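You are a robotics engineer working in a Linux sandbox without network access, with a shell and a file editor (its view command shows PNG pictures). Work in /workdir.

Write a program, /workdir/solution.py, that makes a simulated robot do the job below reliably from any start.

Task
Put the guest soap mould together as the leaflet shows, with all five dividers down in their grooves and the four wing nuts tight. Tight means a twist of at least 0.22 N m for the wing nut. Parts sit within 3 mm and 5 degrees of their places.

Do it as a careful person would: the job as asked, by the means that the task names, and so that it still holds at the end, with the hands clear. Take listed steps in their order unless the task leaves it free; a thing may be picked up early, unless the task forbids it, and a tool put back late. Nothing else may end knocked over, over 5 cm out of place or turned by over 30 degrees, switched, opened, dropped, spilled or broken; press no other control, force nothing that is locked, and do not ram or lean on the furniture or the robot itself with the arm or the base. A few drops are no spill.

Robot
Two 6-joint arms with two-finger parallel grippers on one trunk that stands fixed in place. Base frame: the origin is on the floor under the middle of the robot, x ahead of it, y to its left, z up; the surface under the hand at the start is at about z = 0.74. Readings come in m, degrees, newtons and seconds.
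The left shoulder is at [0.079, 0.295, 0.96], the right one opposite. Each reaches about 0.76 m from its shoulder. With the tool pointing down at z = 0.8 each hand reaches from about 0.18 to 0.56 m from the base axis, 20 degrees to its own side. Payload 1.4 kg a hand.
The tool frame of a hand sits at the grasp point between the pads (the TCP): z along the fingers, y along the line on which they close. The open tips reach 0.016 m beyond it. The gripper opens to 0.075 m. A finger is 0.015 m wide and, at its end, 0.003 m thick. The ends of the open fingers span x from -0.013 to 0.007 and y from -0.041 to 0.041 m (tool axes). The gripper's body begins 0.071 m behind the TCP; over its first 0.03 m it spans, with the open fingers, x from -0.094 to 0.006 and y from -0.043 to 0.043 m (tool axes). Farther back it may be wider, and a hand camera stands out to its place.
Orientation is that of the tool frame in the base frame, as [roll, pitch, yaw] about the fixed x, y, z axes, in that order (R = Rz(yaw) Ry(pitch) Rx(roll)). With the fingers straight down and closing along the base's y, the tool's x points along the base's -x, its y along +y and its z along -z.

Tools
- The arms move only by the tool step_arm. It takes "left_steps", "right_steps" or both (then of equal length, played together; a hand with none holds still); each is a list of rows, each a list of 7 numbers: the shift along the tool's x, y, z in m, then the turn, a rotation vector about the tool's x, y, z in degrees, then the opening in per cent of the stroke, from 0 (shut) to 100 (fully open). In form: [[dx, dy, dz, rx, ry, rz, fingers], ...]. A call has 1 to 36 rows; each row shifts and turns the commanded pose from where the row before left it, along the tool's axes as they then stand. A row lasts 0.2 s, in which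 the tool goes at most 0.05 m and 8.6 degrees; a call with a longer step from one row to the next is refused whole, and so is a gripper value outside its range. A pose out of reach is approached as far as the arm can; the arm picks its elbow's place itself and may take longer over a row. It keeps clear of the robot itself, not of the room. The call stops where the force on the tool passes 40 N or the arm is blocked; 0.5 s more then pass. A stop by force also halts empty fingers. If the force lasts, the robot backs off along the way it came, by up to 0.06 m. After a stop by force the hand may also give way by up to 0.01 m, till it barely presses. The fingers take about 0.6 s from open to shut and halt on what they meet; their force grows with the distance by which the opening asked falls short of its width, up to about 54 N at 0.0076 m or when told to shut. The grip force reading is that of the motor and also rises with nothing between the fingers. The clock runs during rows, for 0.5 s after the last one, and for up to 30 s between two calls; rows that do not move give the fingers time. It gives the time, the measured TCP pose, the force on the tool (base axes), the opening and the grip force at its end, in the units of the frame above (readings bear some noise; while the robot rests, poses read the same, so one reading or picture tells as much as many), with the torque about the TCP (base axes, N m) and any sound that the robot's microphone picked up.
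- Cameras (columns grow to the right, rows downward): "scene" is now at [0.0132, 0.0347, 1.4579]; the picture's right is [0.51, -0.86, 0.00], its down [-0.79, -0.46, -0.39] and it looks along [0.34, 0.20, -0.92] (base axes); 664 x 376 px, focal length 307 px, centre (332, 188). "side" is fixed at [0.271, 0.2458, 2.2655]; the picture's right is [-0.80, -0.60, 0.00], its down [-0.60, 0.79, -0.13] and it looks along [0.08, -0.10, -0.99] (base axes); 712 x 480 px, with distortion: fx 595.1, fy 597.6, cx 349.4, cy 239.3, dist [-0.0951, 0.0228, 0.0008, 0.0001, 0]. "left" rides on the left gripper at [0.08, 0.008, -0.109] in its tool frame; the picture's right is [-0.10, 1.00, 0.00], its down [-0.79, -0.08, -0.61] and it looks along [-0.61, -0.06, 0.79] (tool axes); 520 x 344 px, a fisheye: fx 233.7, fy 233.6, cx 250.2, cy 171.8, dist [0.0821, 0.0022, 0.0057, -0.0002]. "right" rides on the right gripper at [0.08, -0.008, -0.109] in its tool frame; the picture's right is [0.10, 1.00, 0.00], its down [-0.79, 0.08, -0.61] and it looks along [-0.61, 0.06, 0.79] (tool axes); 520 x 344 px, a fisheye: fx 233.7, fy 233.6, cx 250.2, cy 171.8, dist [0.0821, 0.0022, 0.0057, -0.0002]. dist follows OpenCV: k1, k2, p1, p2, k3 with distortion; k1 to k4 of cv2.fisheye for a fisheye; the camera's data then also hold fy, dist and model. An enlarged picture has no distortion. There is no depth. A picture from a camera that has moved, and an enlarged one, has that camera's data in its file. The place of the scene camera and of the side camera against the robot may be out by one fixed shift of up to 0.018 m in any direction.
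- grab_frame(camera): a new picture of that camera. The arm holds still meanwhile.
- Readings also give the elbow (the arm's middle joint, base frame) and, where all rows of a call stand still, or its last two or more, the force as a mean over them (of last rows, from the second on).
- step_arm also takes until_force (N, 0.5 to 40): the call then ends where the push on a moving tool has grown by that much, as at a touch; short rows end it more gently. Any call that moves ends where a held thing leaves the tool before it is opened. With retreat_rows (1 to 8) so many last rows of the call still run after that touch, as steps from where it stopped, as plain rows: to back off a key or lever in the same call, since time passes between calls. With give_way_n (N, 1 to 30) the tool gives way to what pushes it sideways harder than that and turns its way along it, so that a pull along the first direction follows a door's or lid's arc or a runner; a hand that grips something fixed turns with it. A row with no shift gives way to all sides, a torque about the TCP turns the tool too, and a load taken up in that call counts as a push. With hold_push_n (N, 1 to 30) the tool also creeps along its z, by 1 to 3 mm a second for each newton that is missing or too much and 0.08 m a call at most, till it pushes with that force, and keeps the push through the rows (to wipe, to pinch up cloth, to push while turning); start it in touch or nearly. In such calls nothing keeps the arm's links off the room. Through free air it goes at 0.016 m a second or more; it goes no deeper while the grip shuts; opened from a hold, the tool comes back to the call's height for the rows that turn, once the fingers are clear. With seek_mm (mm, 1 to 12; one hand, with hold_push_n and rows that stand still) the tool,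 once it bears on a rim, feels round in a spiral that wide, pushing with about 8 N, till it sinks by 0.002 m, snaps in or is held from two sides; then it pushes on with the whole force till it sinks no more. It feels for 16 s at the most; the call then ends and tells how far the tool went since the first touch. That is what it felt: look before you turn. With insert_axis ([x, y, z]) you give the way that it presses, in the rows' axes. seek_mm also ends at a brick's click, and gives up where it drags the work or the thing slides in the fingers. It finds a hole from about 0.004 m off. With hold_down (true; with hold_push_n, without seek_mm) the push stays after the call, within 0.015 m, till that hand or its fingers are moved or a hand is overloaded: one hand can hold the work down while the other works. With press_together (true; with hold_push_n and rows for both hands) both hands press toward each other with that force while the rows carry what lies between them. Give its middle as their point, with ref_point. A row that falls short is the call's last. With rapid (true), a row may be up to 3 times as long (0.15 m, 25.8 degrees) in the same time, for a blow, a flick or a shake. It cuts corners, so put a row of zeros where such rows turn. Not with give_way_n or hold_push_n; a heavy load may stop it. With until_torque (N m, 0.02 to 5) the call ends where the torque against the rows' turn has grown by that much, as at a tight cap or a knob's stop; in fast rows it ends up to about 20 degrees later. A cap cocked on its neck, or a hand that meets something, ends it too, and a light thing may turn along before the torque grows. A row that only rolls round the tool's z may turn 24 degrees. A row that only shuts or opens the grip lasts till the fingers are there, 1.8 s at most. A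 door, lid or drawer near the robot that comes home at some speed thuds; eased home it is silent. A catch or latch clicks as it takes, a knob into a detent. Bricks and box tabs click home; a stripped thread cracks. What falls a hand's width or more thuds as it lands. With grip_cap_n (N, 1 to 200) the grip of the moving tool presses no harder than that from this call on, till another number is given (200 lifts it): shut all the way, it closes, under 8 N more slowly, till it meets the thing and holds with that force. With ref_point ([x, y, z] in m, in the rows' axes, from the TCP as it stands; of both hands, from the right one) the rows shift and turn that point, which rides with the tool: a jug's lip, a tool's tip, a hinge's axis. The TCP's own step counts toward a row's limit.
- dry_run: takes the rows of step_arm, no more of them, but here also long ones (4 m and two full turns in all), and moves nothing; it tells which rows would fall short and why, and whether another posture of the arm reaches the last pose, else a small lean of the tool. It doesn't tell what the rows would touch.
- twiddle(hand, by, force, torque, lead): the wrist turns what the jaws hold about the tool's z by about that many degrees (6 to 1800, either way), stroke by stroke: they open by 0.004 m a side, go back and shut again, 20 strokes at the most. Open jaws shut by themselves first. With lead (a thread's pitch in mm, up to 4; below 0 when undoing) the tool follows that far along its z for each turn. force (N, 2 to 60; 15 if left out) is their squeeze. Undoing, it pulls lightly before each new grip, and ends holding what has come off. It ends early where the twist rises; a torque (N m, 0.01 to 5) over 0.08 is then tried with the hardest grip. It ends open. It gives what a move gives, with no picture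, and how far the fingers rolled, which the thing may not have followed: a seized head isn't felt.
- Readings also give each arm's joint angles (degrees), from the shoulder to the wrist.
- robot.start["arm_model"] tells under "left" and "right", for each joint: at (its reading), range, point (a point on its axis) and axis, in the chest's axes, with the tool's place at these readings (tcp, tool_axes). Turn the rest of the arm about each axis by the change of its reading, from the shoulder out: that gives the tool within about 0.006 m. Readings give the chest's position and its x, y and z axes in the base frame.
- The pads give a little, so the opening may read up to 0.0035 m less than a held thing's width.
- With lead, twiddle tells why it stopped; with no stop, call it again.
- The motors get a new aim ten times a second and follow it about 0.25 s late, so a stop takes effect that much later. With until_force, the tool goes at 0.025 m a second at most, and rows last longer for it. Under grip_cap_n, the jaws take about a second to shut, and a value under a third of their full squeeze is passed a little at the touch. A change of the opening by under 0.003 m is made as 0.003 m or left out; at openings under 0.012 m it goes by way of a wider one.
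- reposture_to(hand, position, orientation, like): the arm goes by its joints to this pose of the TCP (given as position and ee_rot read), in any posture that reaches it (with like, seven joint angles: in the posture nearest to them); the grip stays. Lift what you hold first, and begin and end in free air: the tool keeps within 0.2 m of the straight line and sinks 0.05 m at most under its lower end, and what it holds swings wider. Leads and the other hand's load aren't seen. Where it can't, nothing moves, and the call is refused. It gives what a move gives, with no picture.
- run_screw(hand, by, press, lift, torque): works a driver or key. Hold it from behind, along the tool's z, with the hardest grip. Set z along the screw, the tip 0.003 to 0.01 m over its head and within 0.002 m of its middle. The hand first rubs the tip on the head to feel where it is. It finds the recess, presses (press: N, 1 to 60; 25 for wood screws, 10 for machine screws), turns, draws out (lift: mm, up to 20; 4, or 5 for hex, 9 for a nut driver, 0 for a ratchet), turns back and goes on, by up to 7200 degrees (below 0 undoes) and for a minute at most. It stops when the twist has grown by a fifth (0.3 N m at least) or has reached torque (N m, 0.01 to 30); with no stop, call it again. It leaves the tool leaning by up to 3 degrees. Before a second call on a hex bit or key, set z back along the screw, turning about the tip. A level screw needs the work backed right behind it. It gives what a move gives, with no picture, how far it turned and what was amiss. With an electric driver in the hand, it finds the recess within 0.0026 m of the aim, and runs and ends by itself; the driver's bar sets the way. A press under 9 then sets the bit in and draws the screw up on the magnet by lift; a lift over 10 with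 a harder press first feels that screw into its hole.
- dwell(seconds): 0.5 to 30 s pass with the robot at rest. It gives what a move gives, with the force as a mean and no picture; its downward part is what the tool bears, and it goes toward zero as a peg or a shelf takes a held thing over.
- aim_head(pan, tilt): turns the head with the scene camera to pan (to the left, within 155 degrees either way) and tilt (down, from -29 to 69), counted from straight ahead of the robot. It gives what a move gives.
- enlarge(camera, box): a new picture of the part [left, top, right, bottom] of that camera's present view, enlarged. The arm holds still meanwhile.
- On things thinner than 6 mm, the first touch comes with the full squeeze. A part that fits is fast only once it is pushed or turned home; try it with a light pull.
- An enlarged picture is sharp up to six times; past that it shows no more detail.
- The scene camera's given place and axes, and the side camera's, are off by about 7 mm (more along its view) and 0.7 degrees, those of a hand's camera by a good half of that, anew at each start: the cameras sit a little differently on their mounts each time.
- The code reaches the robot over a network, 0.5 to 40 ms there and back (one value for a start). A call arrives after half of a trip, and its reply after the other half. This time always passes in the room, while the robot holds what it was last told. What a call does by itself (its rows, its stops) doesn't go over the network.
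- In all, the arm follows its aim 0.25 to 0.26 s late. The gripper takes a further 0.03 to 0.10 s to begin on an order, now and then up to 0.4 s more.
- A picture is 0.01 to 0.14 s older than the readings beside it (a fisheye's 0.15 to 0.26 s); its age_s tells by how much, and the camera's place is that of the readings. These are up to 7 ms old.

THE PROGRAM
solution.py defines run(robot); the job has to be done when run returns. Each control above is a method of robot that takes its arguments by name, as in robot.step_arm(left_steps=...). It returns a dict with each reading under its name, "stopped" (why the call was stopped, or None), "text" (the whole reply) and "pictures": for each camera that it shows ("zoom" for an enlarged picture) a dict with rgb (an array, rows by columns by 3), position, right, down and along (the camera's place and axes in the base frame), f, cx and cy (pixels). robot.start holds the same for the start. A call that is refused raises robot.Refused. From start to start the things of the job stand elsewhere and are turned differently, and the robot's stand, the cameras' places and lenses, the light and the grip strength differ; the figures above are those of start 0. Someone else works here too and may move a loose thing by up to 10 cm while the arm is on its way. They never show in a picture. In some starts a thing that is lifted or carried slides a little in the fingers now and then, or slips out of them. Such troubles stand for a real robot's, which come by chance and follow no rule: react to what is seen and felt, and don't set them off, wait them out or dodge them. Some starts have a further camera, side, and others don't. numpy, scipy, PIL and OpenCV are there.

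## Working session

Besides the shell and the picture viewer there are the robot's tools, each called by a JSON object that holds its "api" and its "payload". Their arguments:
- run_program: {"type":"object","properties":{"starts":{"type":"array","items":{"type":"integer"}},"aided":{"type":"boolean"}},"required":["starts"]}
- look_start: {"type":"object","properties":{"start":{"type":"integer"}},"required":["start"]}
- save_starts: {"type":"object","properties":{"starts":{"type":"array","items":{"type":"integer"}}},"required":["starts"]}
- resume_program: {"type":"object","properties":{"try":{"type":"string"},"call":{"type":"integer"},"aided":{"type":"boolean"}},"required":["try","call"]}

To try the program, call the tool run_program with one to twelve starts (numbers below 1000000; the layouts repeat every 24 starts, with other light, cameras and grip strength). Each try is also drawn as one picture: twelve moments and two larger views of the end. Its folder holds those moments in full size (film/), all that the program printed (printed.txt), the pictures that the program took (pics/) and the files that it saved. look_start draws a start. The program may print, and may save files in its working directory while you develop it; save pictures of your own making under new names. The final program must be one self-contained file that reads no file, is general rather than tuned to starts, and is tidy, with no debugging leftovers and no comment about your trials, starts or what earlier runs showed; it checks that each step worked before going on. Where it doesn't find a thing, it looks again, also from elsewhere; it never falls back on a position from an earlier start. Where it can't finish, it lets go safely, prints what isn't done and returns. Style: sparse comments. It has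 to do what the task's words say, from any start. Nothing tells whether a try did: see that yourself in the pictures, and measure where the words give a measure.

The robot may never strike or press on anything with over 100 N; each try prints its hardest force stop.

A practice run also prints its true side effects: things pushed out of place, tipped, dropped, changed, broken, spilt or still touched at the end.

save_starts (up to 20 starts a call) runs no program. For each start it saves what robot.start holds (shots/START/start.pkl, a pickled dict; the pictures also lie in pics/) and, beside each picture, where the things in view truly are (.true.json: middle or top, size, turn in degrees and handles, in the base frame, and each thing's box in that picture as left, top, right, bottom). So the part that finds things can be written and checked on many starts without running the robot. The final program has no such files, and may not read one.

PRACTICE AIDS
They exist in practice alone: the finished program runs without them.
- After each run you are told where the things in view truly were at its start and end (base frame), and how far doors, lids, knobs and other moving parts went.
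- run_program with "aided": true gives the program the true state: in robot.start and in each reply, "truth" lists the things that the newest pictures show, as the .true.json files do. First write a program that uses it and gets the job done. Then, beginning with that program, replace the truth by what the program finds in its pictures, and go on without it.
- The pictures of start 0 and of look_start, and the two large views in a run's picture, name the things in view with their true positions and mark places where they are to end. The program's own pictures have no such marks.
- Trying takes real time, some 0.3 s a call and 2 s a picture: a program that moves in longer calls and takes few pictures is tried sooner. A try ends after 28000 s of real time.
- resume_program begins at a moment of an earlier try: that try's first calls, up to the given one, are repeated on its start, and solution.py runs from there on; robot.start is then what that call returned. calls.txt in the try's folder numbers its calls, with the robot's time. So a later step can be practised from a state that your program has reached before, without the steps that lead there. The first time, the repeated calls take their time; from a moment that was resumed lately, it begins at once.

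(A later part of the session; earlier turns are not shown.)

{"api": "run_program", "payload": {"starts": [128,129,130,131,132,133,134,135,136,137,138,139]}}

```text
start 128: the program ran to its end; ended at 1809 s after 840 calls; force stops 0; side effects: none; picture: runs/050_start128/film.png
truly, at the start (base frame, m): mould base middle [0.576, 0.012, 0.783], turned -88.0 degrees; long mould wall middle [0.554, 0.212, 0.761], turned -179.0 degrees; short mould wall middle [0.342, 0.342, 0.761], turned -81.0 degrees; clamp bar middle [0.348, 0.036, 0.747], turned -88.0 degrees; long mould wall middle [0.538, 0.265, 0.761], turned 180.0 degrees; short mould wall middle [0.52, 0.366, 0.761], turned -117.0 degrees; clamp bar middle [0.428, 0.02, 0.747], turned -88.0 degrees; long divider middle [0.578, -0.149, 0.771], turned 2.0 degrees; long divider middle [0.579, -0.184, 0.771], turned 2.0 degrees; short divider middle [0.581, -0.219, 0.771], turned 2.0 degrees; short divider middle [0.582, -0.254, 0.771], turned 2.0 degrees; short divider middle [0.584, -0.289, 0.771], turned 2.0 degrees; wing nut middle [0.354, -0.263, 0.749], turned -68.0 degrees; wing nut middle [0.427, -0.261, 0.749], turned 31.0 degrees; wing nut middle [0.459, -0.158, 0.749], turned -93.0 degrees; wing nut middle [0.351, -0.15, 0.749], turned -91.0 degrees
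truly, at the end (base frame, m): mould base middle [0.396, 0.012, 0.783], turned -88.0 degrees; long mould wall middle [0.469, 0.013, 0.781], turned 92.0 degrees; short mould wall middle [0.4, -0.08, 0.781], turned 1.0 degrees; clamp bar middle [0.392, 0.119, 0.809], turned 2.0 degrees; long mould wall middle [0.324, 0.01, 0.781], turned -88.0 degrees; short mould wall middle [0.393, 0.102, 0.781], turned -178.0 degrees; clamp bar middle [0.4, -0.096, 0.809], turned -178.0 degrees; long divider middle [0.418, 0.012, 0.785], turned 92.0 degrees; long divider middle [0.376, 0.011, 0.785], turned 92.0 degrees; short divider middle [0.397, 0.011, 0.785], turned 1.0 degrees; short divider middle [0.396, 0.055, 0.785], turned 1.0 degrees; short divider middle [0.399, -0.032, 0.785], turned 2.0 degrees; wing nut middle [0.465, 0.122, 0.826], turned 20.0 degrees; wing nut middle [0.471, -0.094, 0.826], turned 53.0 degrees; wing nut middle [0.321, 0.118, 0.826], turned -85.0 degrees; wing nut middle [0.327, -0.098, 0.826], turned -111.0 degrees

start 129: the program ran to its end; ended at 1842 s after 861 calls; force stops 0; side effects: none; picture: runs/050_start129/film.png
truly, at the start (base frame, m): mould base middle [0.531, 0.077, 0.783], turned -91.0 degrees; long mould wall middle [0.515, 0.251, 0.761], turned -180.0 degrees; short mould wall middle [0.343, 0.408, 0.761], turned 61.0 degrees; clamp bar middle [0.273, 0.0, 0.747], turned -90.0 degrees; long mould wall middle [0.512, 0.29, 0.761], turned -179.0 degrees; short mould wall middle [0.463, 0.407, 0.761], turned -25.0 degrees; clamp bar middle [0.373, 0.136, 0.747], turned -85.0 degrees; long divider middle [0.5, -0.079, 0.771], turned -1.0 degrees; long divider middle [0.5, -0.114, 0.771], turned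 -1.0 degrees; short divider middle [0.499, -0.149, 0.771], turned -1.0 degrees; short divider middle [0.499, -0.184, 0.771], turned -1.0 degrees; short divider middle [0.498, -0.219, 0.771], turned -1.0 degrees; wing nut middle [0.296, -0.119, 0.749], turned 157.0 degrees; wing nut middle [0.278, -0.202, 0.749], turned -163.0 degrees; wing nut middle [0.332, -0.057, 0.749], turned 151.0 degrees; wing nut middle [0.727, -0.108, 0.749], turned 9.0 degrees
truly, at the end (base frame, m): mould base middle [0.361, 0.075, 0.783], turned -92.0 degrees; long mould wall middle [0.289, 0.077, 0.781], turned -92.0 degrees; short mould wall middle [0.363, 0.166, 0.781], turned 178.0 degrees; clamp bar middle [0.364, 0.182, 0.809], turned -2.0 degrees; long mould wall middle [0.433, 0.073, 0.781], turned 88.0 degrees; short mould wall middle [0.359, -0.016, 0.781], turned -2.0 degrees; clamp bar middle [0.358, -0.032, 0.809], turned 178.0 degrees; long divider middle [0.34, 0.075, 0.785], turned 89.0 degrees; long divider middle [0.383, 0.074, 0.785], turned 89.0 degrees; short divider middle [0.362, 0.075, 0.785], turned -2.0 degrees; short divider middle [0.361, 0.032, 0.785], turned -2.0 degrees; short divider middle [0.362, 0.118, 0.785], turned -2.0 degrees; wing nut middle [0.286, -0.031, 0.826], turned 84.0 degrees; wing nut middle [0.436, 0.181, 0.826], turned 17.0 degrees; wing nut middle [0.43, -0.035, 0.826], turned 71.0 degrees; wing nut middle [0.292, 0.185, 0.826], turned -170.0 degrees

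start 130: the program ran to its end; ended at 1919 s after 925 calls; force stops 0; side effects: none; picture: runs/050_start130/film.png
truly, at the start (base frame, m): mould base middle [0.499, 0.115, 0.783], turned -88.0 degrees; long mould wall middle [0.479, 0.307, 0.761], turned 177.0 degrees; short mould wall middle [0.339, 0.491, 0.761], turned -152.0 degrees; clamp bar middle [0.302, 0.162, 0.747], turned -93.0 degrees; long mould wall middle [0.499, 0.355, 0.761], turned 178.0 degrees; short mould wall middle [0.499, 0.444, 0.761], turned -172.0 degrees; clamp bar middle [0.361, 0.103, 0.747], turned -93.0 degrees; long divider middle [0.54, -0.066, 0.771], turned 3.0 degrees; long divider middle [0.542, -0.101, 0.771], turned 3.0 degrees; short divider middle [0.543, -0.136, 0.771], turned 3.0 degrees; short divider middle [0.545, -0.17, 0.771], turned 3.0 degrees; short divider middle [0.547, -0.205, 0.771], turned 3.0 degrees; wing nut middle [0.249, 0.142, 0.749], turned 110.0 degrees; wing nut middle [0.377, -0.107, 0.749], turned -135.0 degrees; wing nut middle [0.636, 0.063, 0.749], turned -97.0 degrees; wing nut middle [0.379, -0.044, 0.749], turned 168.0 degrees
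truly, at the end (base frame, m): mould base middle [0.366, 0.076, 0.783], turned -99.0 degrees; long mould wall middle [0.294, 0.087, 0.781], turned -99.0 degrees; short mould wall middle [0.353, -0.014, 0.781], turned -9.0 degrees; clamp bar middle [0.382, 0.182, 0.809], turned -9.0 degrees; long mould wall middle [0.438, 0.065, 0.781], turned 81.0 degrees; short mould wall middle [0.38, 0.166, 0.781], turned 172.0 degrees; clamp bar middle [0.35, -0.031, 0.809], turned 172.0 degrees; long divider middle [0.346, 0.079, 0.785], turned 81.0 degrees; long divider middle [0.388, 0.073, 0.785], turned 81.0 degrees; short divider middle [0.367, 0.076, 0.785], turned -8.0 degrees; short divider middle [0.373, 0.119, 0.785], turned -9.0 degrees; short divider middle [0.36, 0.033, 0.785], turned -8.0 degrees; wing nut middle [0.311, 0.194, 0.826], turned -155.0 degrees; wing nut middle [0.453, 0.172, 0.826], turned 24.0 degrees; wing nut middle [0.421, -0.041, 0.826], turned -110.0 degrees; wing nut middle [0.279, -0.02, 0.826], turned 72.0 degrees

start 131: the program ran to its end; ended at 1718 s after 772 calls; force stops 0; side effects: none; picture: runs/050_start131/film.png
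truly, at the start (base frame, m): mould base middle [0.515, 0.081, 0.783], turned -86.0 degrees; long mould wall middle [0.42, 0.254, 0.761], turned 7.0 degrees; short mould wall middle [0.369, 0.366, 0.761], turned 123.0 degrees; clamp bar middle [0.264, 0.07, 0.747], turned -90.0 degrees; long mould wall middle [0.621, 0.32, 0.761], turned -179.0 degrees; short mould wall middle [0.547, 0.36, 0.761], turned -174.0 degrees; clamp bar middle [0.37, -0.005, 0.747], turned -103.0 degrees; long divider middle [0.528, -0.104, 0.771], turned 5.0 degrees; long divider middle [0.531, -0.138, 0.771], turned 5.0 degrees; short divider middle [0.534, -0.173, 0.771], turned 5.0 degrees; short divider middle [0.537, -0.208, 0.771], turned 5.0 degrees; short divider middle [0.54, -0.243, 0.771], turned 5.0 degrees; wing nut middle [0.311, -0.245, 0.749], turned 24.0 degrees; wing nut middle [0.307, -0.094, 0.749], turned -111.0 degrees; wing nut middle [0.319, -0.181, 0.749], turned 55.0 degrees; wing nut middle [0.366, -0.265, 0.749], turned -172.0 degrees
truly, at the end (base frame, m): mould base middle [0.357, 0.081, 0.783], turned -86.0 degrees; long mould wall middle [0.285, 0.076, 0.781], turned -86.0 degrees; short mould wall middle [0.364, -0.01, 0.781], turned 4.0 degrees; clamp bar middle [0.365, -0.026, 0.809], turned -176.0 degrees; long mould wall middle [0.429, 0.086, 0.781], turned 94.0 degrees; short mould wall middle [0.351, 0.172, 0.781], turned -176.0 degrees; clamp bar middle [0.349, 0.188, 0.809], turned 4.0 degrees; long divider middle [0.379, 0.083, 0.785], turned 94.0 degrees; long divider middle [0.336, 0.08, 0.785], turned 94.0 degrees; short divider middle [0.361, 0.038, 0.785], turned 4.0 degrees; short divider middle [0.358, 0.081, 0.785], turned 4.0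 degrees; short divider middle [0.354, 0.124, 0.785], turned 4.0 degrees; wing nut middle [0.293, -0.032, 0.826], turned 82.0 degrees; wing nut middle [0.277, 0.183, 0.826], turned -1.0 degrees; wing nut middle [0.421, 0.194, 0.826], turned -161.0 degrees; wing nut middle [0.437, -0.021, 0.826], turned -103.0 degrees

start 132: the program ran to its end; ended at 1815 s after 871 calls; force stops 0; side effects: none; picture: runs/050_start132/film.png
truly, at the start (base frame, m): mould base middle [0.502, 0.169, 0.783], turned -86.0 degrees; long mould wall middle [0.675, 0.475, 0.761], turned 175.0 degrees; short mould wall middle [0.339, 0.253, 0.761], turned -92.0 degrees; clamp bar middle [0.279, 0.164, 0.747], turned -96.0 degrees; long mould wall middle [0.561, 0.386, 0.761], turned -163.0 degrees; short mould wall middle [0.303, 0.526, 0.761], turned 56.0 degrees; clamp bar middle [0.353, 0.065, 0.747], turned 89.0 degrees; long divider middle [0.51, 0.005, 0.771], turned 0.0 degrees; long divider middle [0.51, -0.03, 0.771], turned 0.0 degrees; short divider middle [0.51, -0.065, 0.771], turned 0.0 degrees; short divider middle [0.51, -0.1, 0.771], turned 0.0 degrees; short divider middle [0.51, -0.135, 0.771], turned 0.0 degrees; wing nut middle [0.418, -0.075, 0.749], turned -81.0 degrees; wing nut middle [0.29, -0.01, 0.749], turned -49.0 degrees; wing nut middle [0.665, -0.075, 0.749], turned -176.0 degrees; wing nut middle [0.395, -0.123, 0.749], turned -4.0 degrees
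truly, at the end (base frame, m): mould base middle [0.356, 0.148, 0.783], turned -85.0 degrees; long mould wall middle [0.284, 0.142, 0.781], turned -85.0 degrees; short mould wall middle [0.348, 0.239, 0.781], turned -175.0 degrees; clamp bar middle [0.366, 0.04, 0.809], turned 5.0 degrees; long mould wall middle [0.428, 0.155, 0.781], turned 95.0 degrees; short mould wall middle [0.364, 0.058, 0.781], turned 5.0 degrees; clamp bar middle [0.347, 0.256, 0.809], turned -175.0 degrees; long divider middle [0.378, 0.15, 0.785], turned -85.0 degrees; long divider middle [0.335, 0.147, 0.785], turned -85.0 degrees; short divider middle [0.352, 0.191, 0.785], turned 5.0 degrees; short divider middle [0.359, 0.105, 0.785], turned 5.0 degrees; short divider middle [0.356, 0.149, 0.785], turned 5.0 degrees; wing nut middle [0.437, 0.046, 0.826], turned 3.0 degrees; wing nut middle [0.275, 0.249, 0.826], turned 24.0 degrees; wing nut middle [0.418, 0.262, 0.826], turned 24.0 degrees; wing nut middle [0.293, 0.034, 0.826], turned 100.0 degrees

start 133: the program ran to its end; ended at 1725 s after 827 calls; force stops 0; side effects: none; picture: runs/050_start133/film.png
truly, at the start (base frame, m): mould base middle [0.53, 0.192, 0.783], turned -94.0 degrees; long mould wall middle [0.498, 0.362, 0.761], turned -174.0 degrees; short mould wall middle [0.544, 0.429, 0.761], turned -6.0 degrees; clamp bar middle [0.291, 0.169, 0.747], turned -88.0 degrees; long mould wall middle [0.636, 0.479, 0.761], turned 175.0 degrees; short mould wall middle [0.386, 0.52, 0.761], turned 7.0 degrees; clamp bar middle [0.355, 0.206, 0.747], turned -81.0 degrees; long divider middle [0.498, 0.008, 0.771], turned 2.0 degrees; long divider middle [0.499, -0.027, 0.771], turned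 2.0 degrees; short divider middle [0.501, -0.062, 0.771], turned 2.0 degrees; short divider middle [0.502, -0.097, 0.771], turned 2.0 degrees; short divider middle [0.504, -0.131, 0.771], turned 2.0 degrees; wing nut middle [0.27, -0.033, 0.749], turned -148.0 degrees; wing nut middle [0.382, 0.092, 0.749], turned -1.0 degrees; wing nut middle [0.281, 0.031, 0.749], turned -29.0 degrees; wing nut middle [0.386, -0.089, 0.749], turned -180.0 degrees
truly, at the end (base frame, m): mould base middle [0.362, 0.171, 0.783], turned -95.0 degrees; long mould wall middle [0.29, 0.176, 0.781], turned -95.0 degrees; short mould wall middle [0.356, 0.08, 0.781], turned -4.0 degrees; clamp bar middle [0.354, 0.064, 0.809], turned 176.0 degrees; long mould wall middle [0.435, 0.165, 0.781], turned 85.0 degrees; short mould wall middle [0.369, 0.262, 0.781], turned 175.0 degrees; clamp bar middle [0.371, 0.278, 0.809], turned -4.0 degrees; long divider middle [0.384, 0.169, 0.785], turned -94.0 degrees; long divider middle [0.341, 0.172, 0.785], turned -94.0 degrees; short divider middle [0.366, 0.214, 0.785], turned -4.0 degrees; short divider middle [0.363, 0.17, 0.785], turned -5.0 degrees; short divider middle [0.359, 0.127, 0.785], turned -4.0 degrees; wing nut middle [0.425, 0.058, 0.826], turned 3.0 degrees; wing nut middle [0.443, 0.273, 0.826], turned 42.0 degrees; wing nut middle [0.282, 0.069, 0.826], turned -91.0 degrees; wing nut middle [0.299, 0.285, 0.826], turned -139.0 degrees

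start 134: the program ran to its end; ended at 1813 s after 824 calls; force stops 0; side effects: none; picture: runs/050_start134/film.png
truly, at the start (base frame, m): mould base middle [0.525, 0.015, 0.783], turned -93.0 degrees; long mould wall middle [0.481, 0.188, 0.761], turned -177.0 degrees; short mould wall middle [0.451, 0.427, 0.761], turned 34.0 degrees; clamp bar middle [0.293, -0.014, 0.747], turned -88.0 degrees; long mould wall middle [0.388, 0.28, 0.761], turned 11.0 degrees; short mould wall middle [0.632, 0.334, 0.761], turned 33.0 degrees; clamp bar middle [0.387, 0.041, 0.747], turned -88.0 degrees; long divider middle [0.537, -0.167, 0.771], turned -14.0 degrees; long divider middle [0.528, -0.201, 0.771], turned -14.0 degrees; short divider middle [0.52, -0.235, 0.771], turned -14.0 degrees; short divider middle [0.512, -0.269, 0.771], turned -14.0 degrees; short divider middle [0.504, -0.303, 0.771], turned -14.0 degrees; wing nut middle [0.341, -0.287, 0.749], turned -177.0 degrees; wing nut middle [0.291, -0.178, 0.749], turned 58.0 degrees; wing nut middle [0.315, -0.232, 0.749], turned -178.0 degrees; wing nut middle [0.344, -0.165, 0.749], turned 3.0 degrees
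truly, at the end (base frame, m): mould base middle [0.435, 0.011, 0.783], turned -90.0 degrees; long mould wall middle [0.508, 0.01, 0.781], turned 90.0 degrees; short mould wall middle [0.437, 0.102, 0.781], turned 180.0 degrees; clamp bar middle [0.437, 0.118, 0.809], turned -1.0 degrees; long mould wall middle [0.363, 0.011, 0.781], turned -90.0 degrees; short mould wall middle [0.435, -0.081, 0.781], turned 0.0 degrees; clamp bar middle [0.434, -0.098, 0.809], turned 0.0 degrees; long divider middle [0.415, 0.011, 0.785], turned 89.0 degrees; long divider middle [0.458, 0.01, 0.785], turned 89.0 degrees; short divider middle [0.436, -0.033, 0.785], turned 0.0 degrees; short divider middle [0.436, 0.01, 0.785], turned 0.0 degrees; short divider middle [0.437, 0.053, 0.785], turned 0.0 degrees; wing nut middle [0.508, 0.118, 0.826], turned -162.0 degrees; wing nut middle [0.507, -0.098, 0.826], turned 69.0 degrees; wing nut middle [0.363, -0.097, 0.826], turned -114.0 degrees; wing nut middle [0.364, 0.119, 0.826], turned 89.0 degrees

start 135: the program ran to its end; ended at 1889 s after 924 calls; force stops 0; side effects: none; picture: runs/050_start135/film.png
truly, at the start (base frame, m): mould base middle [0.565, 0.134, 0.783], turned -180.0 degrees; long mould wall middle [0.617, 0.39, 0.761], turned 3.0 degrees; short mould wall middle [0.441, 0.465, 0.761], turned 74.0 degrees; clamp bar middle [0.338, 0.131, 0.747], turned 91.0 degrees; long mould wall middle [0.333, 0.432, 0.761], turned -75.0 degrees; short mould wall middle [0.586, 0.457, 0.761], turned -152.0 degrees; clamp bar middle [0.405, 0.255, 0.747], turned -91.0 degrees; long divider middle [0.551, -0.009, 0.771], turned -10.0 degrees; long divider middle [0.545, -0.043, 0.771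], turned -10.0 degrees; short divider middle [0.539, -0.078, 0.771], turned -10.0 degrees; short divider middle [0.533, -0.112, 0.771], turned -10.0 degrees; short divider middle [0.527, -0.147, 0.771], turned -10.0 degrees; wing nut middle [0.402, -0.113, 0.749], turned 15.0 degrees; wing nut middle [0.324, -0.116, 0.749], turned 44.0 degrees; wing nut middle [0.355, -0.019, 0.749], turned 91.0 degrees; wing nut middle [0.328, 0.256, 0.749], turned 76.0 degrees
truly, at the end (base frame, m): mould base middle [0.427, 0.217, 0.783], turned -180.0 degrees; long mould wall middle [0.426, 0.289, 0.781], turned -180.0 degrees; short mould wall middle [0.335, 0.215, 0.781], turned -89.0 degrees; clamp bar middle [0.535, 0.216, 0.809], turned -90.0 degrees; long mould wall middle [0.428, 0.144, 0.781], turned 0.0 degrees; short mould wall middle [0.518, 0.216, 0.781], turned 91.0 degrees; clamp bar middle [0.318, 0.216, 0.809], turned 90.0 degrees; long divider middle [0.427, 0.194, 0.785], turned 0.0 degrees; long divider middle [0.426, 0.237, 0.785], turned 0.0 degrees; short divider middle [0.426, 0.216, 0.785], turned -89.0 degrees; short divider middle [0.383, 0.216, 0.785], turned -89.0 degrees; short divider middle [0.47, 0.216, 0.785], turned -89.0 degrees; wing nut middle [0.535, 0.289, 0.826], turned 39.0 degrees; wing nut middle [0.319, 0.288, 0.826], turned 24.0 degrees; wing nut middle [0.319, 0.144, 0.826], turned 89.0 degrees; wing nut middle [0.535, 0.145, 0.826], turned -167.0 degrees

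start 136: the program ran to its end; ended at 1788 s after 858 calls; force stops 0; side effects: none; picture: runs/050_start136/film.png
truly, at the start (base frame, m): mould base middle [0.478, 0.064, 0.783], turned -94.0 degrees; long mould wall middle [0.427, 0.258, 0.761], turned 173.0 degrees; short mould wall middle [0.386, 0.446, 0.761], turned 39.0 degrees; clamp bar middle [0.25, 0.092, 0.747], turned -89.0 degrees; long mould wall middle [0.44, 0.323, 0.761], turned -172.0 degrees; short mould wall middle [0.229, 0.347, 0.761], turned 96.0 degrees; clamp bar middle [0.332, 0.077, 0.747], turned -85.0 degrees; long divider middle [0.457, -0.126, 0.771], turned 7.0 degrees; long divider middle [0.461, -0.161, 0.771], turned 7.0 degrees; short divider middle [0.465, -0.195, 0.771], turned 7.0 degrees; short divider middle [0.47, -0.23, 0.771], turned 7.0 degrees; short divider middle [0.474, -0.265, 0.771], turned 7.0 degrees; wing nut middle [0.291, -0.083, 0.749], turned -110.0 degrees; wing nut middle [0.267, -0.149, 0.749], turned 43.0 degrees; wing nut middle [0.25, -0.24, 0.749], turned 21.0 degrees; wing nut middle [0.363, -0.219, 0.749], turned 107.0 degrees
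truly, at the end (base frame, m): mould base middle [0.378, 0.056, 0.783], turned -108.0 degrees; long mould wall middle [0.447, 0.033, 0.781], turned 72.0 degrees; short mould wall middle [0.351, -0.031, 0.781], turned -18.0 degrees; clamp bar middle [0.344, -0.047, 0.809], turned 163.0 degrees; long mould wall middle [0.31, 0.078, 0.781], turned -108.0 degrees; short mould wall middle [0.406, 0.142, 0.781], turned 162.0 degrees; clamp bar middle [0.409, 0.159, 0.809], turned -18.0 degrees; long divider middle [0.357, 0.062, 0.785], turned 72.0 degrees; long divider middle [0.398, 0.049, 0.785], turned 72.0 degrees; short divider middle [0.378, 0.056, 0.785], turned -18.0 degrees; short divider middle [0.391, 0.097, 0.785], turned -18.0 degrees; short divider middle [0.365, 0.015, 0.785], turned -18.0 degrees; wing nut middle [0.342, 0.181, 0.826], turned 6.0 degrees; wing nut middle [0.413, -0.069, 0.826], turned 78.0 degrees; wing nut middle [0.479, 0.137, 0.826], turned -163.0 degrees; wing nut middle [0.276, -0.025, 0.826], turned 100.0 degrees

start 137: the program ran to its end; ended at 1796 s after 849 calls; force stops 0; side effects: none; picture: runs/050_start137/film.png
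truly, at the start (base frame, m): mould base middle [0.626, 0.081, 0.783], turned -82.0 degrees; long mould wall middle [0.561, 0.258, 0.761], turned 173.0 degrees; short mould wall middle [0.465, 0.363, 0.761], turned 180.0 degrees; clamp bar middle [0.381, 0.204, 0.747], turned -86.0 degrees; long mould wall middle [0.561, 0.32, 0.761], turned -178.0 degrees; short mould wall middle [0.533, 0.431, 0.761], turned -14.0 degrees; clamp bar middle [0.447, 0.127, 0.747], turned -86.0 degrees; long divider middle [0.557, -0.122, 0.771], turned 18.0 degrees; long divider middle [0.568, -0.155, 0.771], turned 18.0 degrees; short divider middle [0.579, -0.189, 0.771], turned 18.0 degrees; short divider middle [0.59, -0.222, 0.771], turned 18.0 degrees; short divider middle [0.601, -0.255, 0.771], turned 18.0 degrees; wing nut middle [0.401, -0.178, 0.749], turned 178.0 degrees; wing nut middle [0.441, -0.259, 0.749], turned 94.0 degrees; wing nut middle [0.403, -0.003, 0.749], turned 36.0 degrees; wing nut middle [0.387, -0.105, 0.749], turned -114.0 degrees
truly, at the end (base frame, m): mould base middle [0.447, 0.044, 0.783], turned -93.0 degrees; long mould wall middle [0.376, 0.048, 0.781], turned -93.0 degrees; short mould wall middle [0.453, 0.135, 0.781], turned 177.0 degrees; clamp bar middle [0.452, 0.152, 0.809], turned -3.0 degrees; long mould wall middle [0.52, 0.04, 0.781], turned 87.0 degrees; short mould wall middle [0.443, -0.047, 0.781], turned -3.0 degrees; clamp bar middle [0.442, -0.064, 0.809], turned -3.0 degrees; long divider middle [0.426, 0.045, 0.785], turned 87.0 degrees; long divider middle [0.469, 0.042, 0.785], turned 87.0 degrees; short divider middle [0.446, 0.0, 0.785], turned -3.0 degrees; short divider middle [0.448, 0.044, 0.785], turned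 -3.0 degrees; short divider middle [0.45, 0.087, 0.785], turned -4.0 degrees; wing nut middle [0.525, 0.148, 0.826], turned 18.0 degrees; wing nut middle [0.514, -0.068, 0.826], turned 68.0 degrees; wing nut middle [0.381, 0.156, 0.826], turned -159.0 degrees; wing nut middle [0.37, -0.06, 0.826], turned -104.0 degrees

start 138: the program ran to its end; ended at 1942 s after 938 calls; force stops 0; side effects: none; picture: runs/050_start138/film.png
truly, at the start (base frame, m): mould base middle [0.598, 0.068, 0.783], turned -92.0 degrees; long mould wall middle [0.53, 0.233, 0.761], turned -175.0 degrees; short mould wall middle [0.373, 0.371, 0.761], turned -21.0 degrees; clamp bar middle [0.342, 0.099, 0.747], turned -85.0 degrees; long mould wall middle [0.61, 0.406, 0.761], turned 172.0 degrees; short mould wall middle [0.5, 0.293, 0.761], turned -178.0 degrees; clamp bar middle [0.43, 0.104, 0.747], turned 110.0 degrees; long divider middle [0.56, -0.095, 0.771], turned 0.0 degrees; long divider middle [0.56, -0.13, 0.771], turned 0.0 degrees; short divider middle [0.56, -0.165, 0.771], turned 0.0 degrees; short divider middle [0.56, -0.2, 0.771], turned 0.0 degrees; short divider middle [0.56, -0.235, 0.771], turned 0.0 degrees; wing nut middle [0.329, 0.22, 0.749], turned 100.0 degrees; wing nut middle [0.468, -0.054, 0.749], turned 68.0 degrees; wing nut middle [0.379, -0.227, 0.749], turned -10.0 degrees; wing nut middle [0.435, -0.273, 0.749], turned 28.0 degrees
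truly, at the end (base frame, m): mould base middle [0.39, 0.067, 0.783], turned -94.0 degrees; long mould wall middle [0.462, 0.061, 0.781], turned 86.0 degrees; short mould wall middle [0.384, -0.024, 0.781], turned -5.0 degrees; clamp bar middle [0.398, 0.175, 0.809], turned -4.0 degrees; long mould wall middle [0.318, 0.073, 0.781], turned -94.0 degrees; short mould wall middle [0.397, 0.158, 0.781], turned 175.0 degrees; clamp bar middle [0.383, -0.04, 0.809], turned 176.0 degrees; long divider middle [0.412, 0.065, 0.785], turned 86.0 degrees; long divider middle [0.369, 0.069, 0.785], turned 86.0 degrees; short divider middle [0.391, 0.067, 0.785], turned -5.0 degrees; short divider middle [0.393, 0.11, 0.785], turned -5.0 degrees; short divider middle [0.387, 0.024, 0.785], turned -5.0 degrees; wing nut middle [0.326, 0.18, 0.826], turned -164.0 degrees; wing nut middle [0.469, 0.17, 0.826], turned 22.0 degrees; wing nut middle [0.454, -0.046, 0.826], turned 65.0 degrees; wing nut middle [0.31, -0.035, 0.826], turned 85.0 degrees

start 139: the program ran to its end; ended at 1710 s after 803 calls; force stops 0; side effects: none; picture: runs/050_start139/film.png
truly, at the start (base frame, m): mould base middle [0.447, 0.178, 0.783], turned -88.0 degrees; long mould wall middle [0.443, 0.347, 0.761], turned -177.0 degrees; short mould wall middle [0.244, 0.525, 0.761], turned -78.0 degrees; clamp bar middle [0.235, 0.324, 0.747], turned -105.0 degrees; long mould wall middle [0.478, 0.402, 0.761], turned -178.0 degrees; short mould wall middle [0.352, 0.528, 0.761], turned 9.0 degrees; clamp bar middle [0.294, 0.128, 0.747], turned -104.0 degrees; long divider middle [0.492, -0.017, 0.771], turned 3.0 degrees; long divider middle [0.494, -0.052, 0.771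], turned 3.0 degrees; short divider middle [0.496, -0.087, 0.771], turned 3.0 degrees; short divider middle [0.498, -0.122, 0.771], turned 3.0 degrees; short divider middle [0.5, -0.157, 0.771], turned 3.0 degrees; wing nut middle [0.247, -0.049, 0.749], turned 111.0 degrees; wing nut middle [0.295, -0.09, 0.749], turned -66.0 degrees; wing nut middle [0.226, 0.163, 0.749], turned -93.0 degrees; wing nut middle [0.631, 0.048, 0.749], turned 102.0 degrees
truly, at the end (base frame, m): mould base middle [0.359, 0.133, 0.783], turned -88.0 degrees; long mould wall middle [0.287, 0.132, 0.781], turned -88.0 degrees; short mould wall middle [0.357, 0.225, 0.781], turned -179.0 degrees; clamp bar middle [0.355, 0.242, 0.809], turned -178.0 degrees; long mould wall middle [0.431, 0.136, 0.781], turned 92.0 degrees; short mould wall middle [0.362, 0.043, 0.781], turned 1.0 degrees; clamp bar middle [0.362, 0.026, 0.809], turned -178.0 degrees; long divider middle [0.38, 0.134, 0.785], turned -88.0 degrees; long divider middle [0.337, 0.133, 0.785], turned 92.0 degrees; short divider middle [0.358, 0.177, 0.785], turned 1.0 degrees; short divider middle [0.359, 0.134, 0.785], turned 1.0 degrees; short divider middle [0.36, 0.09, 0.785], turned 1.0 degrees; wing nut middle [0.284, 0.239, 0.826], turned -170.0 degrees; wing nut middle [0.29, 0.024, 0.826], turned -17.0 degrees; wing nut middle [0.428, 0.243, 0.826], turned 26.0 degrees; wing nut middle [0.434, 0.027, 0.826], turned -170.0 degrees
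```

```bash
cd /workdir; ls runs/050_start128 runs/050_start128/film | head -40; for s in $(seq 128 139); do echo $s printed: $(wc -c < runs/050_start$s/printed.txt) scene: $(ls runs/050_start$s/pics | grep -c "scene.png") ; done; cat runs/050_start128/printed.txt | head; cmp solution.py dev/built.py && echo same
```

```text
runs/050_start128:
calls.txt
film
film.png
pics
printed.txt
solution.py

runs/050_start128/film:
00_0s.png
01_63s.png
02_133s.png
03_213s.png
04_316s.png
05_447s.png
06_615s.png
07_857s.png
08_1119s.png
09_1377s.png
10_1617s.png
11_1809s.png
128 printed: 0 scene: 3
129 printed: 0 scene: 2
130 printed: 0 scene: 2
131 printed: 0 scene: 3
132 printed: 0 scene: 4
133 printed: 0 scene: 3
134 printed: 0 scene: 3
135 printed: 0 scene: 4
136 printed: 0 scene: 3
137 printed: 0 scene: 2
138 printed: 0 scene: 3
139 printed: 0 scene: 5
same
```

View /workdir/runs/050_start130/film.png

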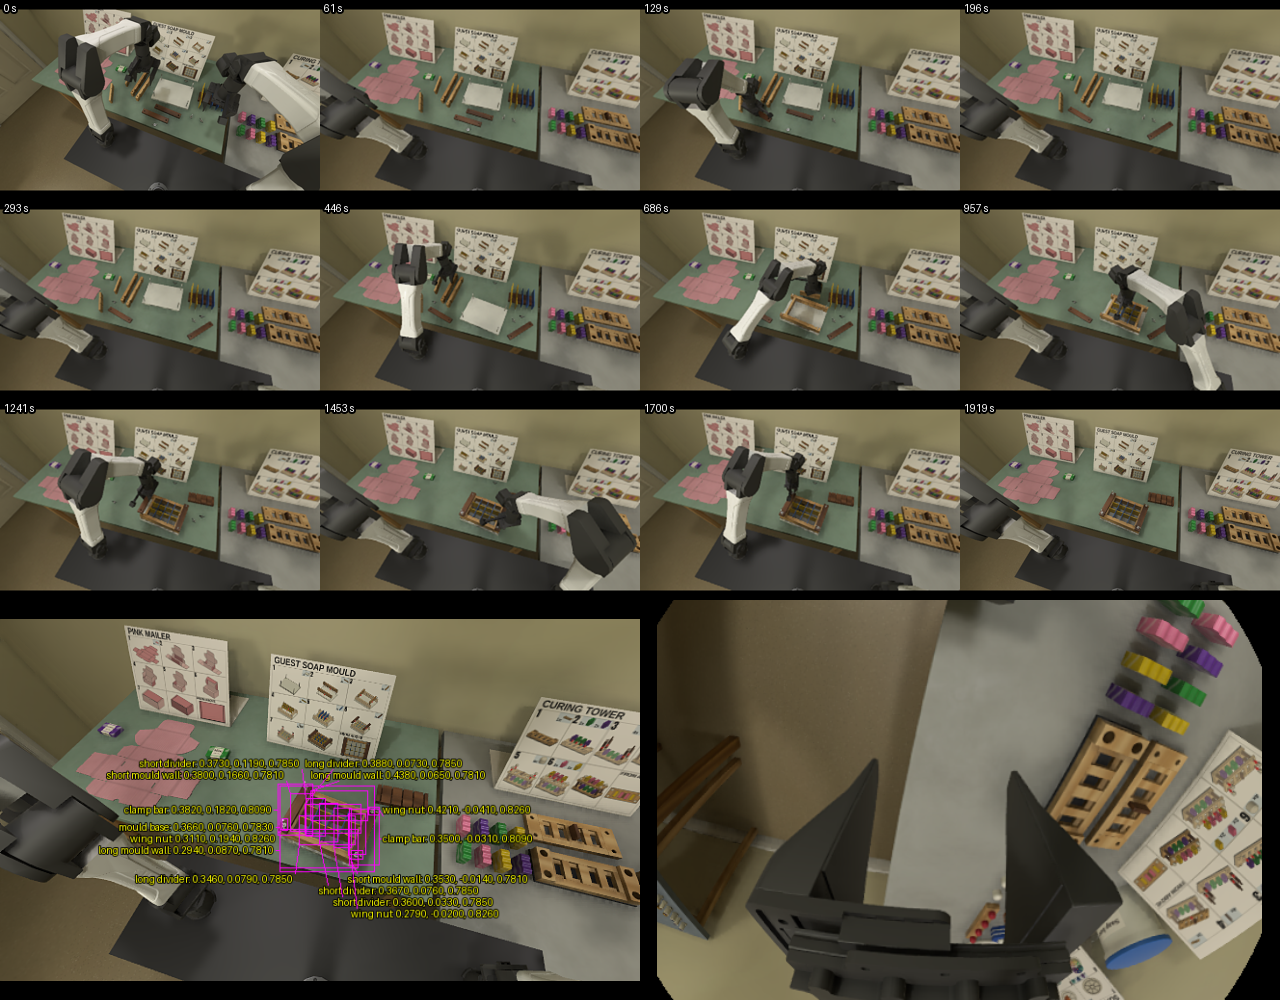

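```bash
cd /workdir && cat > /tmp/tol.py <<'E'
import numpy as np
# base x y yaw ; walls L L S S ; bars ; yellow ; blue ; nuts  (mm, deg)
D={128:((396,12,-88),[(469,13,92),(324,10,-88)],[(400,-80,1),(393,102,-178)],[(392,119,2),(400,-96,-178)],[(418,12,92),(376,11,92)],[(397,11,1),(396,55,1),(399,-32,2)],[(465,122),(471,-94),(321,118),(327,-98)]),
129:((361,75,-92),[(289,77,-92),(433,73,88)],[(363,166,178),(359,-16,-2)],[(364,182,-2),(358,-32,178)],[(340,75,89),(383,74,89)],[(362,75,-2),(361,32,-2),(362,118,-2)],[(286,-31),(436,181),(430,-35),(292,185)]),
130:((366,76,-99),[(294,87,-99),(438,65,81)],[(353,-14,-9),(380,166,172)],[(382,182,-9),(350,-31,172)],[(346,79,81),(388,73,81)],[(367,76,-8),(373,119,-9),(360,33,-8)],[(311,194),(453,172),(421,-41),(279,-20)]),
131:((357,81,-86),[(285,76,-86),(429,86,94)],[(364,-10,4),(351,172,-176)],[(365,-26,-176),(349,188,4)],[(379,83,94),(336,80,94)],[(361,38,4),(358,81,4),(354,124,4)],[(293,-32),(277,183),(421,194),(437,-21)]),
132:((356,148,-85),[(284,142,-85),(428,155,95)],[(348,239,-175),(364,58,5)],[(366,40,5),(347,256,-175)],[(378,150,-85),(335,147,-85)],[(352,191,5),(359,105,5),(356,149,5)],[(437,46),(275,249),(418,262),(293,34)]),
133:((362,171,-95),[(290,176,-95),(435,165,85)],[(356,80,-4),(369,262,175)],[(354,64,176),(371,278,-4)],[(384,169,-94),(341,172,-94)],[(366,214,-4),(363,170,-5),(359,127,-4)],[(425,58),(443,273),(282,69),(299,285)]),
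134:((435,11,-90),[(508,10,90),(363,11,-90)],[(437,102,180),(435,-81,0)],[(437,118,-1),(434,-98,0)],[(415,11,89),(458,10,89)],[(436,-33,0),(436,10,0),(437,53,0)],[(508,118),(507,-98),(363,-97),(364,119)]),
135:((427,217,-180),[(426,289,-180),(428,144,0)],[(335,215,-89),(518,216,91)],[(535,216,-90),(318,216,90)],[(427,194,0),(426,237,0)],[(426,216,-89),(383,216,-89),(470,216,-89)],[(535,289),(319,288),(319,144),(535,145)]),
136:((378,56,-108),[(447,33,72),(310,78,-108)],[(351,-31,-18),(406,142,162)],[(344,-47,163),(409,159,-18)],[(357,62,72),(398,49,72)],[(378,56,-18),(391,97,-18),(365,15,-18)],[(342,181),(413,-69),(479,137),(276,-25)]),
137:((447,44,-93),[(376,48,-93),(520,40,87)],[(453,135,177),(443,-47,-3)],[(452,152,-3),(442,-64,-3)],[(426,45,87),(469,42,87)],[(446,0,-3),(448,44,-3),(450,87,-4)],[(525,148),(514,-68),(381,156),(370,-60)]),
138:((390,67,-94),[(462,61,86),(318,73,-94)],[(384,-24,-5),(397,158,175)],[(398,175,-4),(383,-40,176)],[(412,65,86),(369,69,86)],[(391,67,-5),(393,110,-5),(387,24,-5)],[(326,180),(469,170),(454,-46),(310,-35)]),
139:((359,133,-88),[(287,132,-88),(431,136,92)],[(357,225,-179),(362,43,1)],[(355,242,-178),(362,26,-178)],[(380,134,-88),(337,133,92)],[(358,177,1),(359,134,1),(360,90,1)],[(284,239),(290,24),(428,243),(434,27)])}
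N=[[(0,72.2),(0,-72.2)],[(91.1,0),(-91.1,0)],[(108.3,0),(-108.3,0)],[(0,21.65),(0,-21.65)],[(0,0),(43.3,0),(-43.3,0)],[(a,b) for a in(108.3,-108.3) for b in (72.2,-72.2)]]
for s,d in D.items():
    b=np.array(d[0],float); n=np.array(d[6],float)-b[:2]
    best=min((sum(min(np.hypot(*(np.array([[np.cos(a),np.sin(a)],[-np.sin(a),np.cos(a)]])@p-q)) for q in N[5])**2 for p in n),a) for a in np.radians(b[2]+np.arange(-.5,.51,.05)))[1]
    R=np.array([[np.cos(best),np.sin(best)],[-np.sin(best),np.cos(best)]])
    e=[max(min(np.hypot(*(R@(np.array(p[:2])-b[:2])-q)) for q in Q) for p in P) for P,Q in zip(d[1:],N)]
    an=max(abs((p[2]-b[2]+45)%90-45) for P in d[1:6] for p in P)
    print(s,np.round(e,1),an)
E
python3 /tmp/tol.py; for s in $(seq 128 139); do echo "== $s: $(ls runs/050_start$s/pics | grep scene.png | tr '\n' ' ') rep: $(grep -E 'reposture' runs/050_start$s/calls.txt | cut -d' ' -f1 | tr '\n' ' ')"; done; sed -n '/^def play/,$p' src/e_arm.py
```

```text
128 [1.3 1.7 1.6 1.7 1.9 0.3] 1.0
129 [0.2 0.5 1.3 0.9 1.2 0.3] 1.0
130 [0.7 0.6 1.1 1.4 1.  0.9] 1.0
131 [0.4 0.8 1.  0.9 1.  0.6] 0.0
132 [0.8 0.8 0.7 1.  1.  0.7] 0.0
133 [1.1 1.3 1.2 0.9 1.4 0.8] 1.0
134 [1.  1.5 1.9 1.7 2.2 0.9] 1.0
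135 [1.1 1.9 1.4 1.9 1.4 1. ] 1.0
136 [1.  0.9 2.1 0.7 0.3 0.9] 1.0
137 [1.1 1.2 0.7 0.9 1.5 0.9] 1.0
138 [0.8 0.6 1.3 0.7 1.  0.9] 1.0
139 [1.1 1.2 1.3 0.8 1.  1.2] 1.0
== 128: 000_scene.png 004_scene.png 080_scene.png  rep: 
== 129: 000_scene.png 004_scene.png  rep: 
== 130: 000_scene.png 004_scene.png  rep: 
== 131: 000_scene.png 004_scene.png 123_scene.png  rep: 
== 132: 000_scene.png 003_scene.png 800_scene.png 823_scene.png  rep: 
== 133: 000_scene.png 003_scene.png 057_scene.png  rep: 
== 134: 000_scene.png 004_scene.png 181_scene.png  rep: 
== 135: 000_scene.png 003_scene.png 541_scene.png 559_scene.png  rep: 
== 136: 000_scene.png 004_scene.png 087_scene.png  rep: 
== 137: 000_scene.png 004_scene.png  rep: 
== 138: 000_scene.png 004_scene.png 900_scene.png  rep: 
== 139: 000_scene.png 003_scene.png 202_scene.png 240_scene.png 780_scene.png  rep: 
def play(paths, **options):
    """Runs joint paths of equal length, one for each arm given; tells whether a torque limit ended them."""
    arms, pace = list(paths), 3 if options.get("rapid") else 1
    last = [arm.chain.angles(arm.aim) for arm in arms]
    fine = []
    for goals in zip(*paths.values()):
        n = 1
        while True:
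            knots = [np.linspace(q, goal, n + 1) for q, goal in zip(last, goals)]
            if all(arm.strides(a, b, pace) <= 1 for arm, k in zip(arms, knots) for a, b in zip(k, k[1:])):
                break
            n += 1 + n // 4
        fine += list(zip(*[k[1:] for k in knots]))
        last = goals
    for i in range(0, len(fine), 36):
        parts = list(zip(*fine[i:i + 36]))
        reply = arms[0].robot.step_arm(**{arm.hand + "_steps": arm.rows(p) for arm, p in zip(arms, parts)}, **options)
        for arm, p in zip(arms, parts):
            arm.note(reply, [] if reply["stopped"] else p)
            arm.still = len(p) > 1 and np.abs(p[-1] - p[-2]).max() < 1e-6
            if reply["stopped"]:
                arm.aim = arm.chain.pose(arm.q)
        why = reply["stopped"] or ""
        for arm in arms:
            if arm.held and arm.held.slot is None and ("left the tool" in why or arm.width < 0.4 * arm.grasped):
                part, arm.held = arm.held, None
                part.attach(None)
                part.lost = True
                raise Lost(f"the {part.shape.name} slipped out")
            if np.any(np.abs(untwist(inv(arm.aim) @ arm.chain.pose(arm.q))) > sigmas(45, 45, 45, 15, 15, 35)):
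                arm.resume()
                raise Trouble(f"the {arm.hand} arm does not follow")
        if "torque grew" in why:
            return True
        if why:
            raise Trouble(why)
    return False
```

```bash
cd /workdir && cat > /tmp/m.py <<'E'
import glob,cv2,numpy as np,os,sys
ev=[(128,80),(131,123),(133,57),(134,181),(136,87),(139,202),(139,240),(132,800),(132,823),(135,541),(135,559),(138,900),(139,780)]
for k,group in enumerate((ev[:4],ev[4:7],ev[7:10],ev[10:])):
    rows=[]
    for s,n in group:
        fs=sorted(glob.glob(f'runs/050_start{s}/pics/*.png'),key=lambda f:int(os.path.basename(f).split('_')[0]))
        num=lambda f:int(os.path.basename(f).split('_')[0])
        hand=[f for f in fs if num(f)<n and ('left' in f or 'right' in f)][-2:]
        ims=[]
        for f in hand+[f'runs/050_start{s}/pics/{n:03d}_scene.png']:
            im=cv2.resize(cv2.imread(f),(520 if 'scene' not in f else 608,344)); cv2.putText(im,f'{s} {os.path.basename(f)}',(5,18),0,0.6,(0,255,255),2); ims.append(im)
        rows.append(np.hstack(ims))
        L=open(f'runs/050_start{s}/calls.txt').read().split('\n')
        print(s,n,' | '.join(l.replace(' s ',' ').replace('step_arm','S').replace('grab_frame','G') for l in L if l and l.split()[0].isdigit() and n-11<=int(l.split()[0])<=n))
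    cv2.imwrite(f'/tmp/m{k}.png',np.vstack(rows))
E
python3 /tmp/m.py
```

```text
128 80 69 181.2 enlarge | 70 181.3 enlarge | 71 181.4 enlarge | 72 181.5 enlarge | 73 181.5 enlarge | 74 201.1 S | 75 202.1 S | 76 202.1 G | 77 204.4 S | 78 205.3 S | 79 205.4 G | 80 207.3 S
131 123 112 258.7 enlarge | 113 274.3 S | 114 275.2 S | 115 275.3 G | 116 279.9 S | 117 280.9 S | 118 281.0 G | 119 284.0 S | 120 285.0 S | 121 285.1 G | 122 321.4 S | 123 341.4 S
133 57 46 126.2 S | 47 126.2 G | 48 126.2 enlarge | 49 126.3 enlarge | 50 126.3 enlarge | 51 126.4 enlarge | 52 126.4 enlarge | 53 126.5 enlarge | 54 126.5 enlarge | 55 126.6 enlarge | 56 126.6 enlarge | 57 149.2 S
134 181 170 422.3 S | 171 423.3 S | 172 423.3 G | 173 461.0 S | 174 463.9 S | 175 474.0 S | 176 476.3 S | 177 477.3 S | 178 477.3 G | 179 486.0 S | 180 487.0 S | 181 487.0 G
136 87 76 177.8 enlarge | 77 177.9 enlarge | 78 178.0 enlarge | 79 178.0 enlarge | 80 178.1 enlarge | 81 199.8 S | 82 200.8 S | 83 200.8 G | 84 202.8 S | 85 203.7 S | 86 203.7 G | 87 205.4 S
139 202 191 443.6 S | 192 443.7 G | 193 480.0 S | 194 486.8 S | 195 487.8 S | 196 487.8 G | 197 490.0 S | 198 490.9 S | 199 491.0 G | 200 493.0 S | 201 494.4 S | 202 496.0 S
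139 240 229 537.5 S | 230 537.5 G | 231 539.9 S | 232 540.9 S | 233 540.9 G | 234 543.3 S | 235 544.7 S | 236 546.3 S | 237 550.8 S | 238 553.4 S | 239 553.4 G | 240 553.4 enlarge
132 800 789 1626.0 enlarge | 790 1627.7 S | 791 1629.0 S | 792 1630.4 S | 793 1634.7 S | 794 1635.7 S | 795 1635.7 G | 796 1635.7 enlarge | 797 1638.0 S | 798 1639.2 S | 799 1640.1 S | 800 1641.4 S
132 823 812 1672.1 S | 813 1673.5 S | 814 1675.0 S | 815 1682.1 S | 816 1684.7 S | 817 1684.7 G | 818 1684.7 enlarge | 819 1687.2 S | 820 1689.8 S | 821 1692.3 S | 822 1694.9 S | 823 1697.5 S
135 541 530 1060.5 S | 531 1060.5 G | 532 1062.2 S | 533 1063.1 S | 534 1063.1 G | 535 1064.6 S | 536 1065.9 S | 537 1065.9 G | 538 1066.0 enlarge | 539 1067.6 S | 540 1073.9 S | 541 1076.4 S
135 559 548 1085.9 S | 549 1087.2 S | 550 1087.2 G | 551 1087.2 enlarge | 552 1089.0 S | 553 1090.5 S | 554 1093.0 S | 555 1093.0 G | 556 1093.1 enlarge | 557 1095.4 S | 558 1100.2 S | 559 1102.8 S
138 900 889 1825.0 S | 890 1825.0 G | 891 1825.0 enlarge | 892 1827.3 S | 893 1833.6 S | 894 1839.1 S | 895 1840.2 S | 896 1841.2 S | 897 1843.9 S | 898 1844.8 S | 899 1844.8 G | 900 1848.7 S
139 780 769 1627.5 S | 770 1630.1 S | 771 1631.1 S | 772 1631.1 G | 773 1635.1 S | 774 1638.0 S | 775 1640.8 S | 776 1643.4 S | 777 1646.4 S | 778 1649.1 S | 779 1651.9 S | 780 1654.7 S
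```

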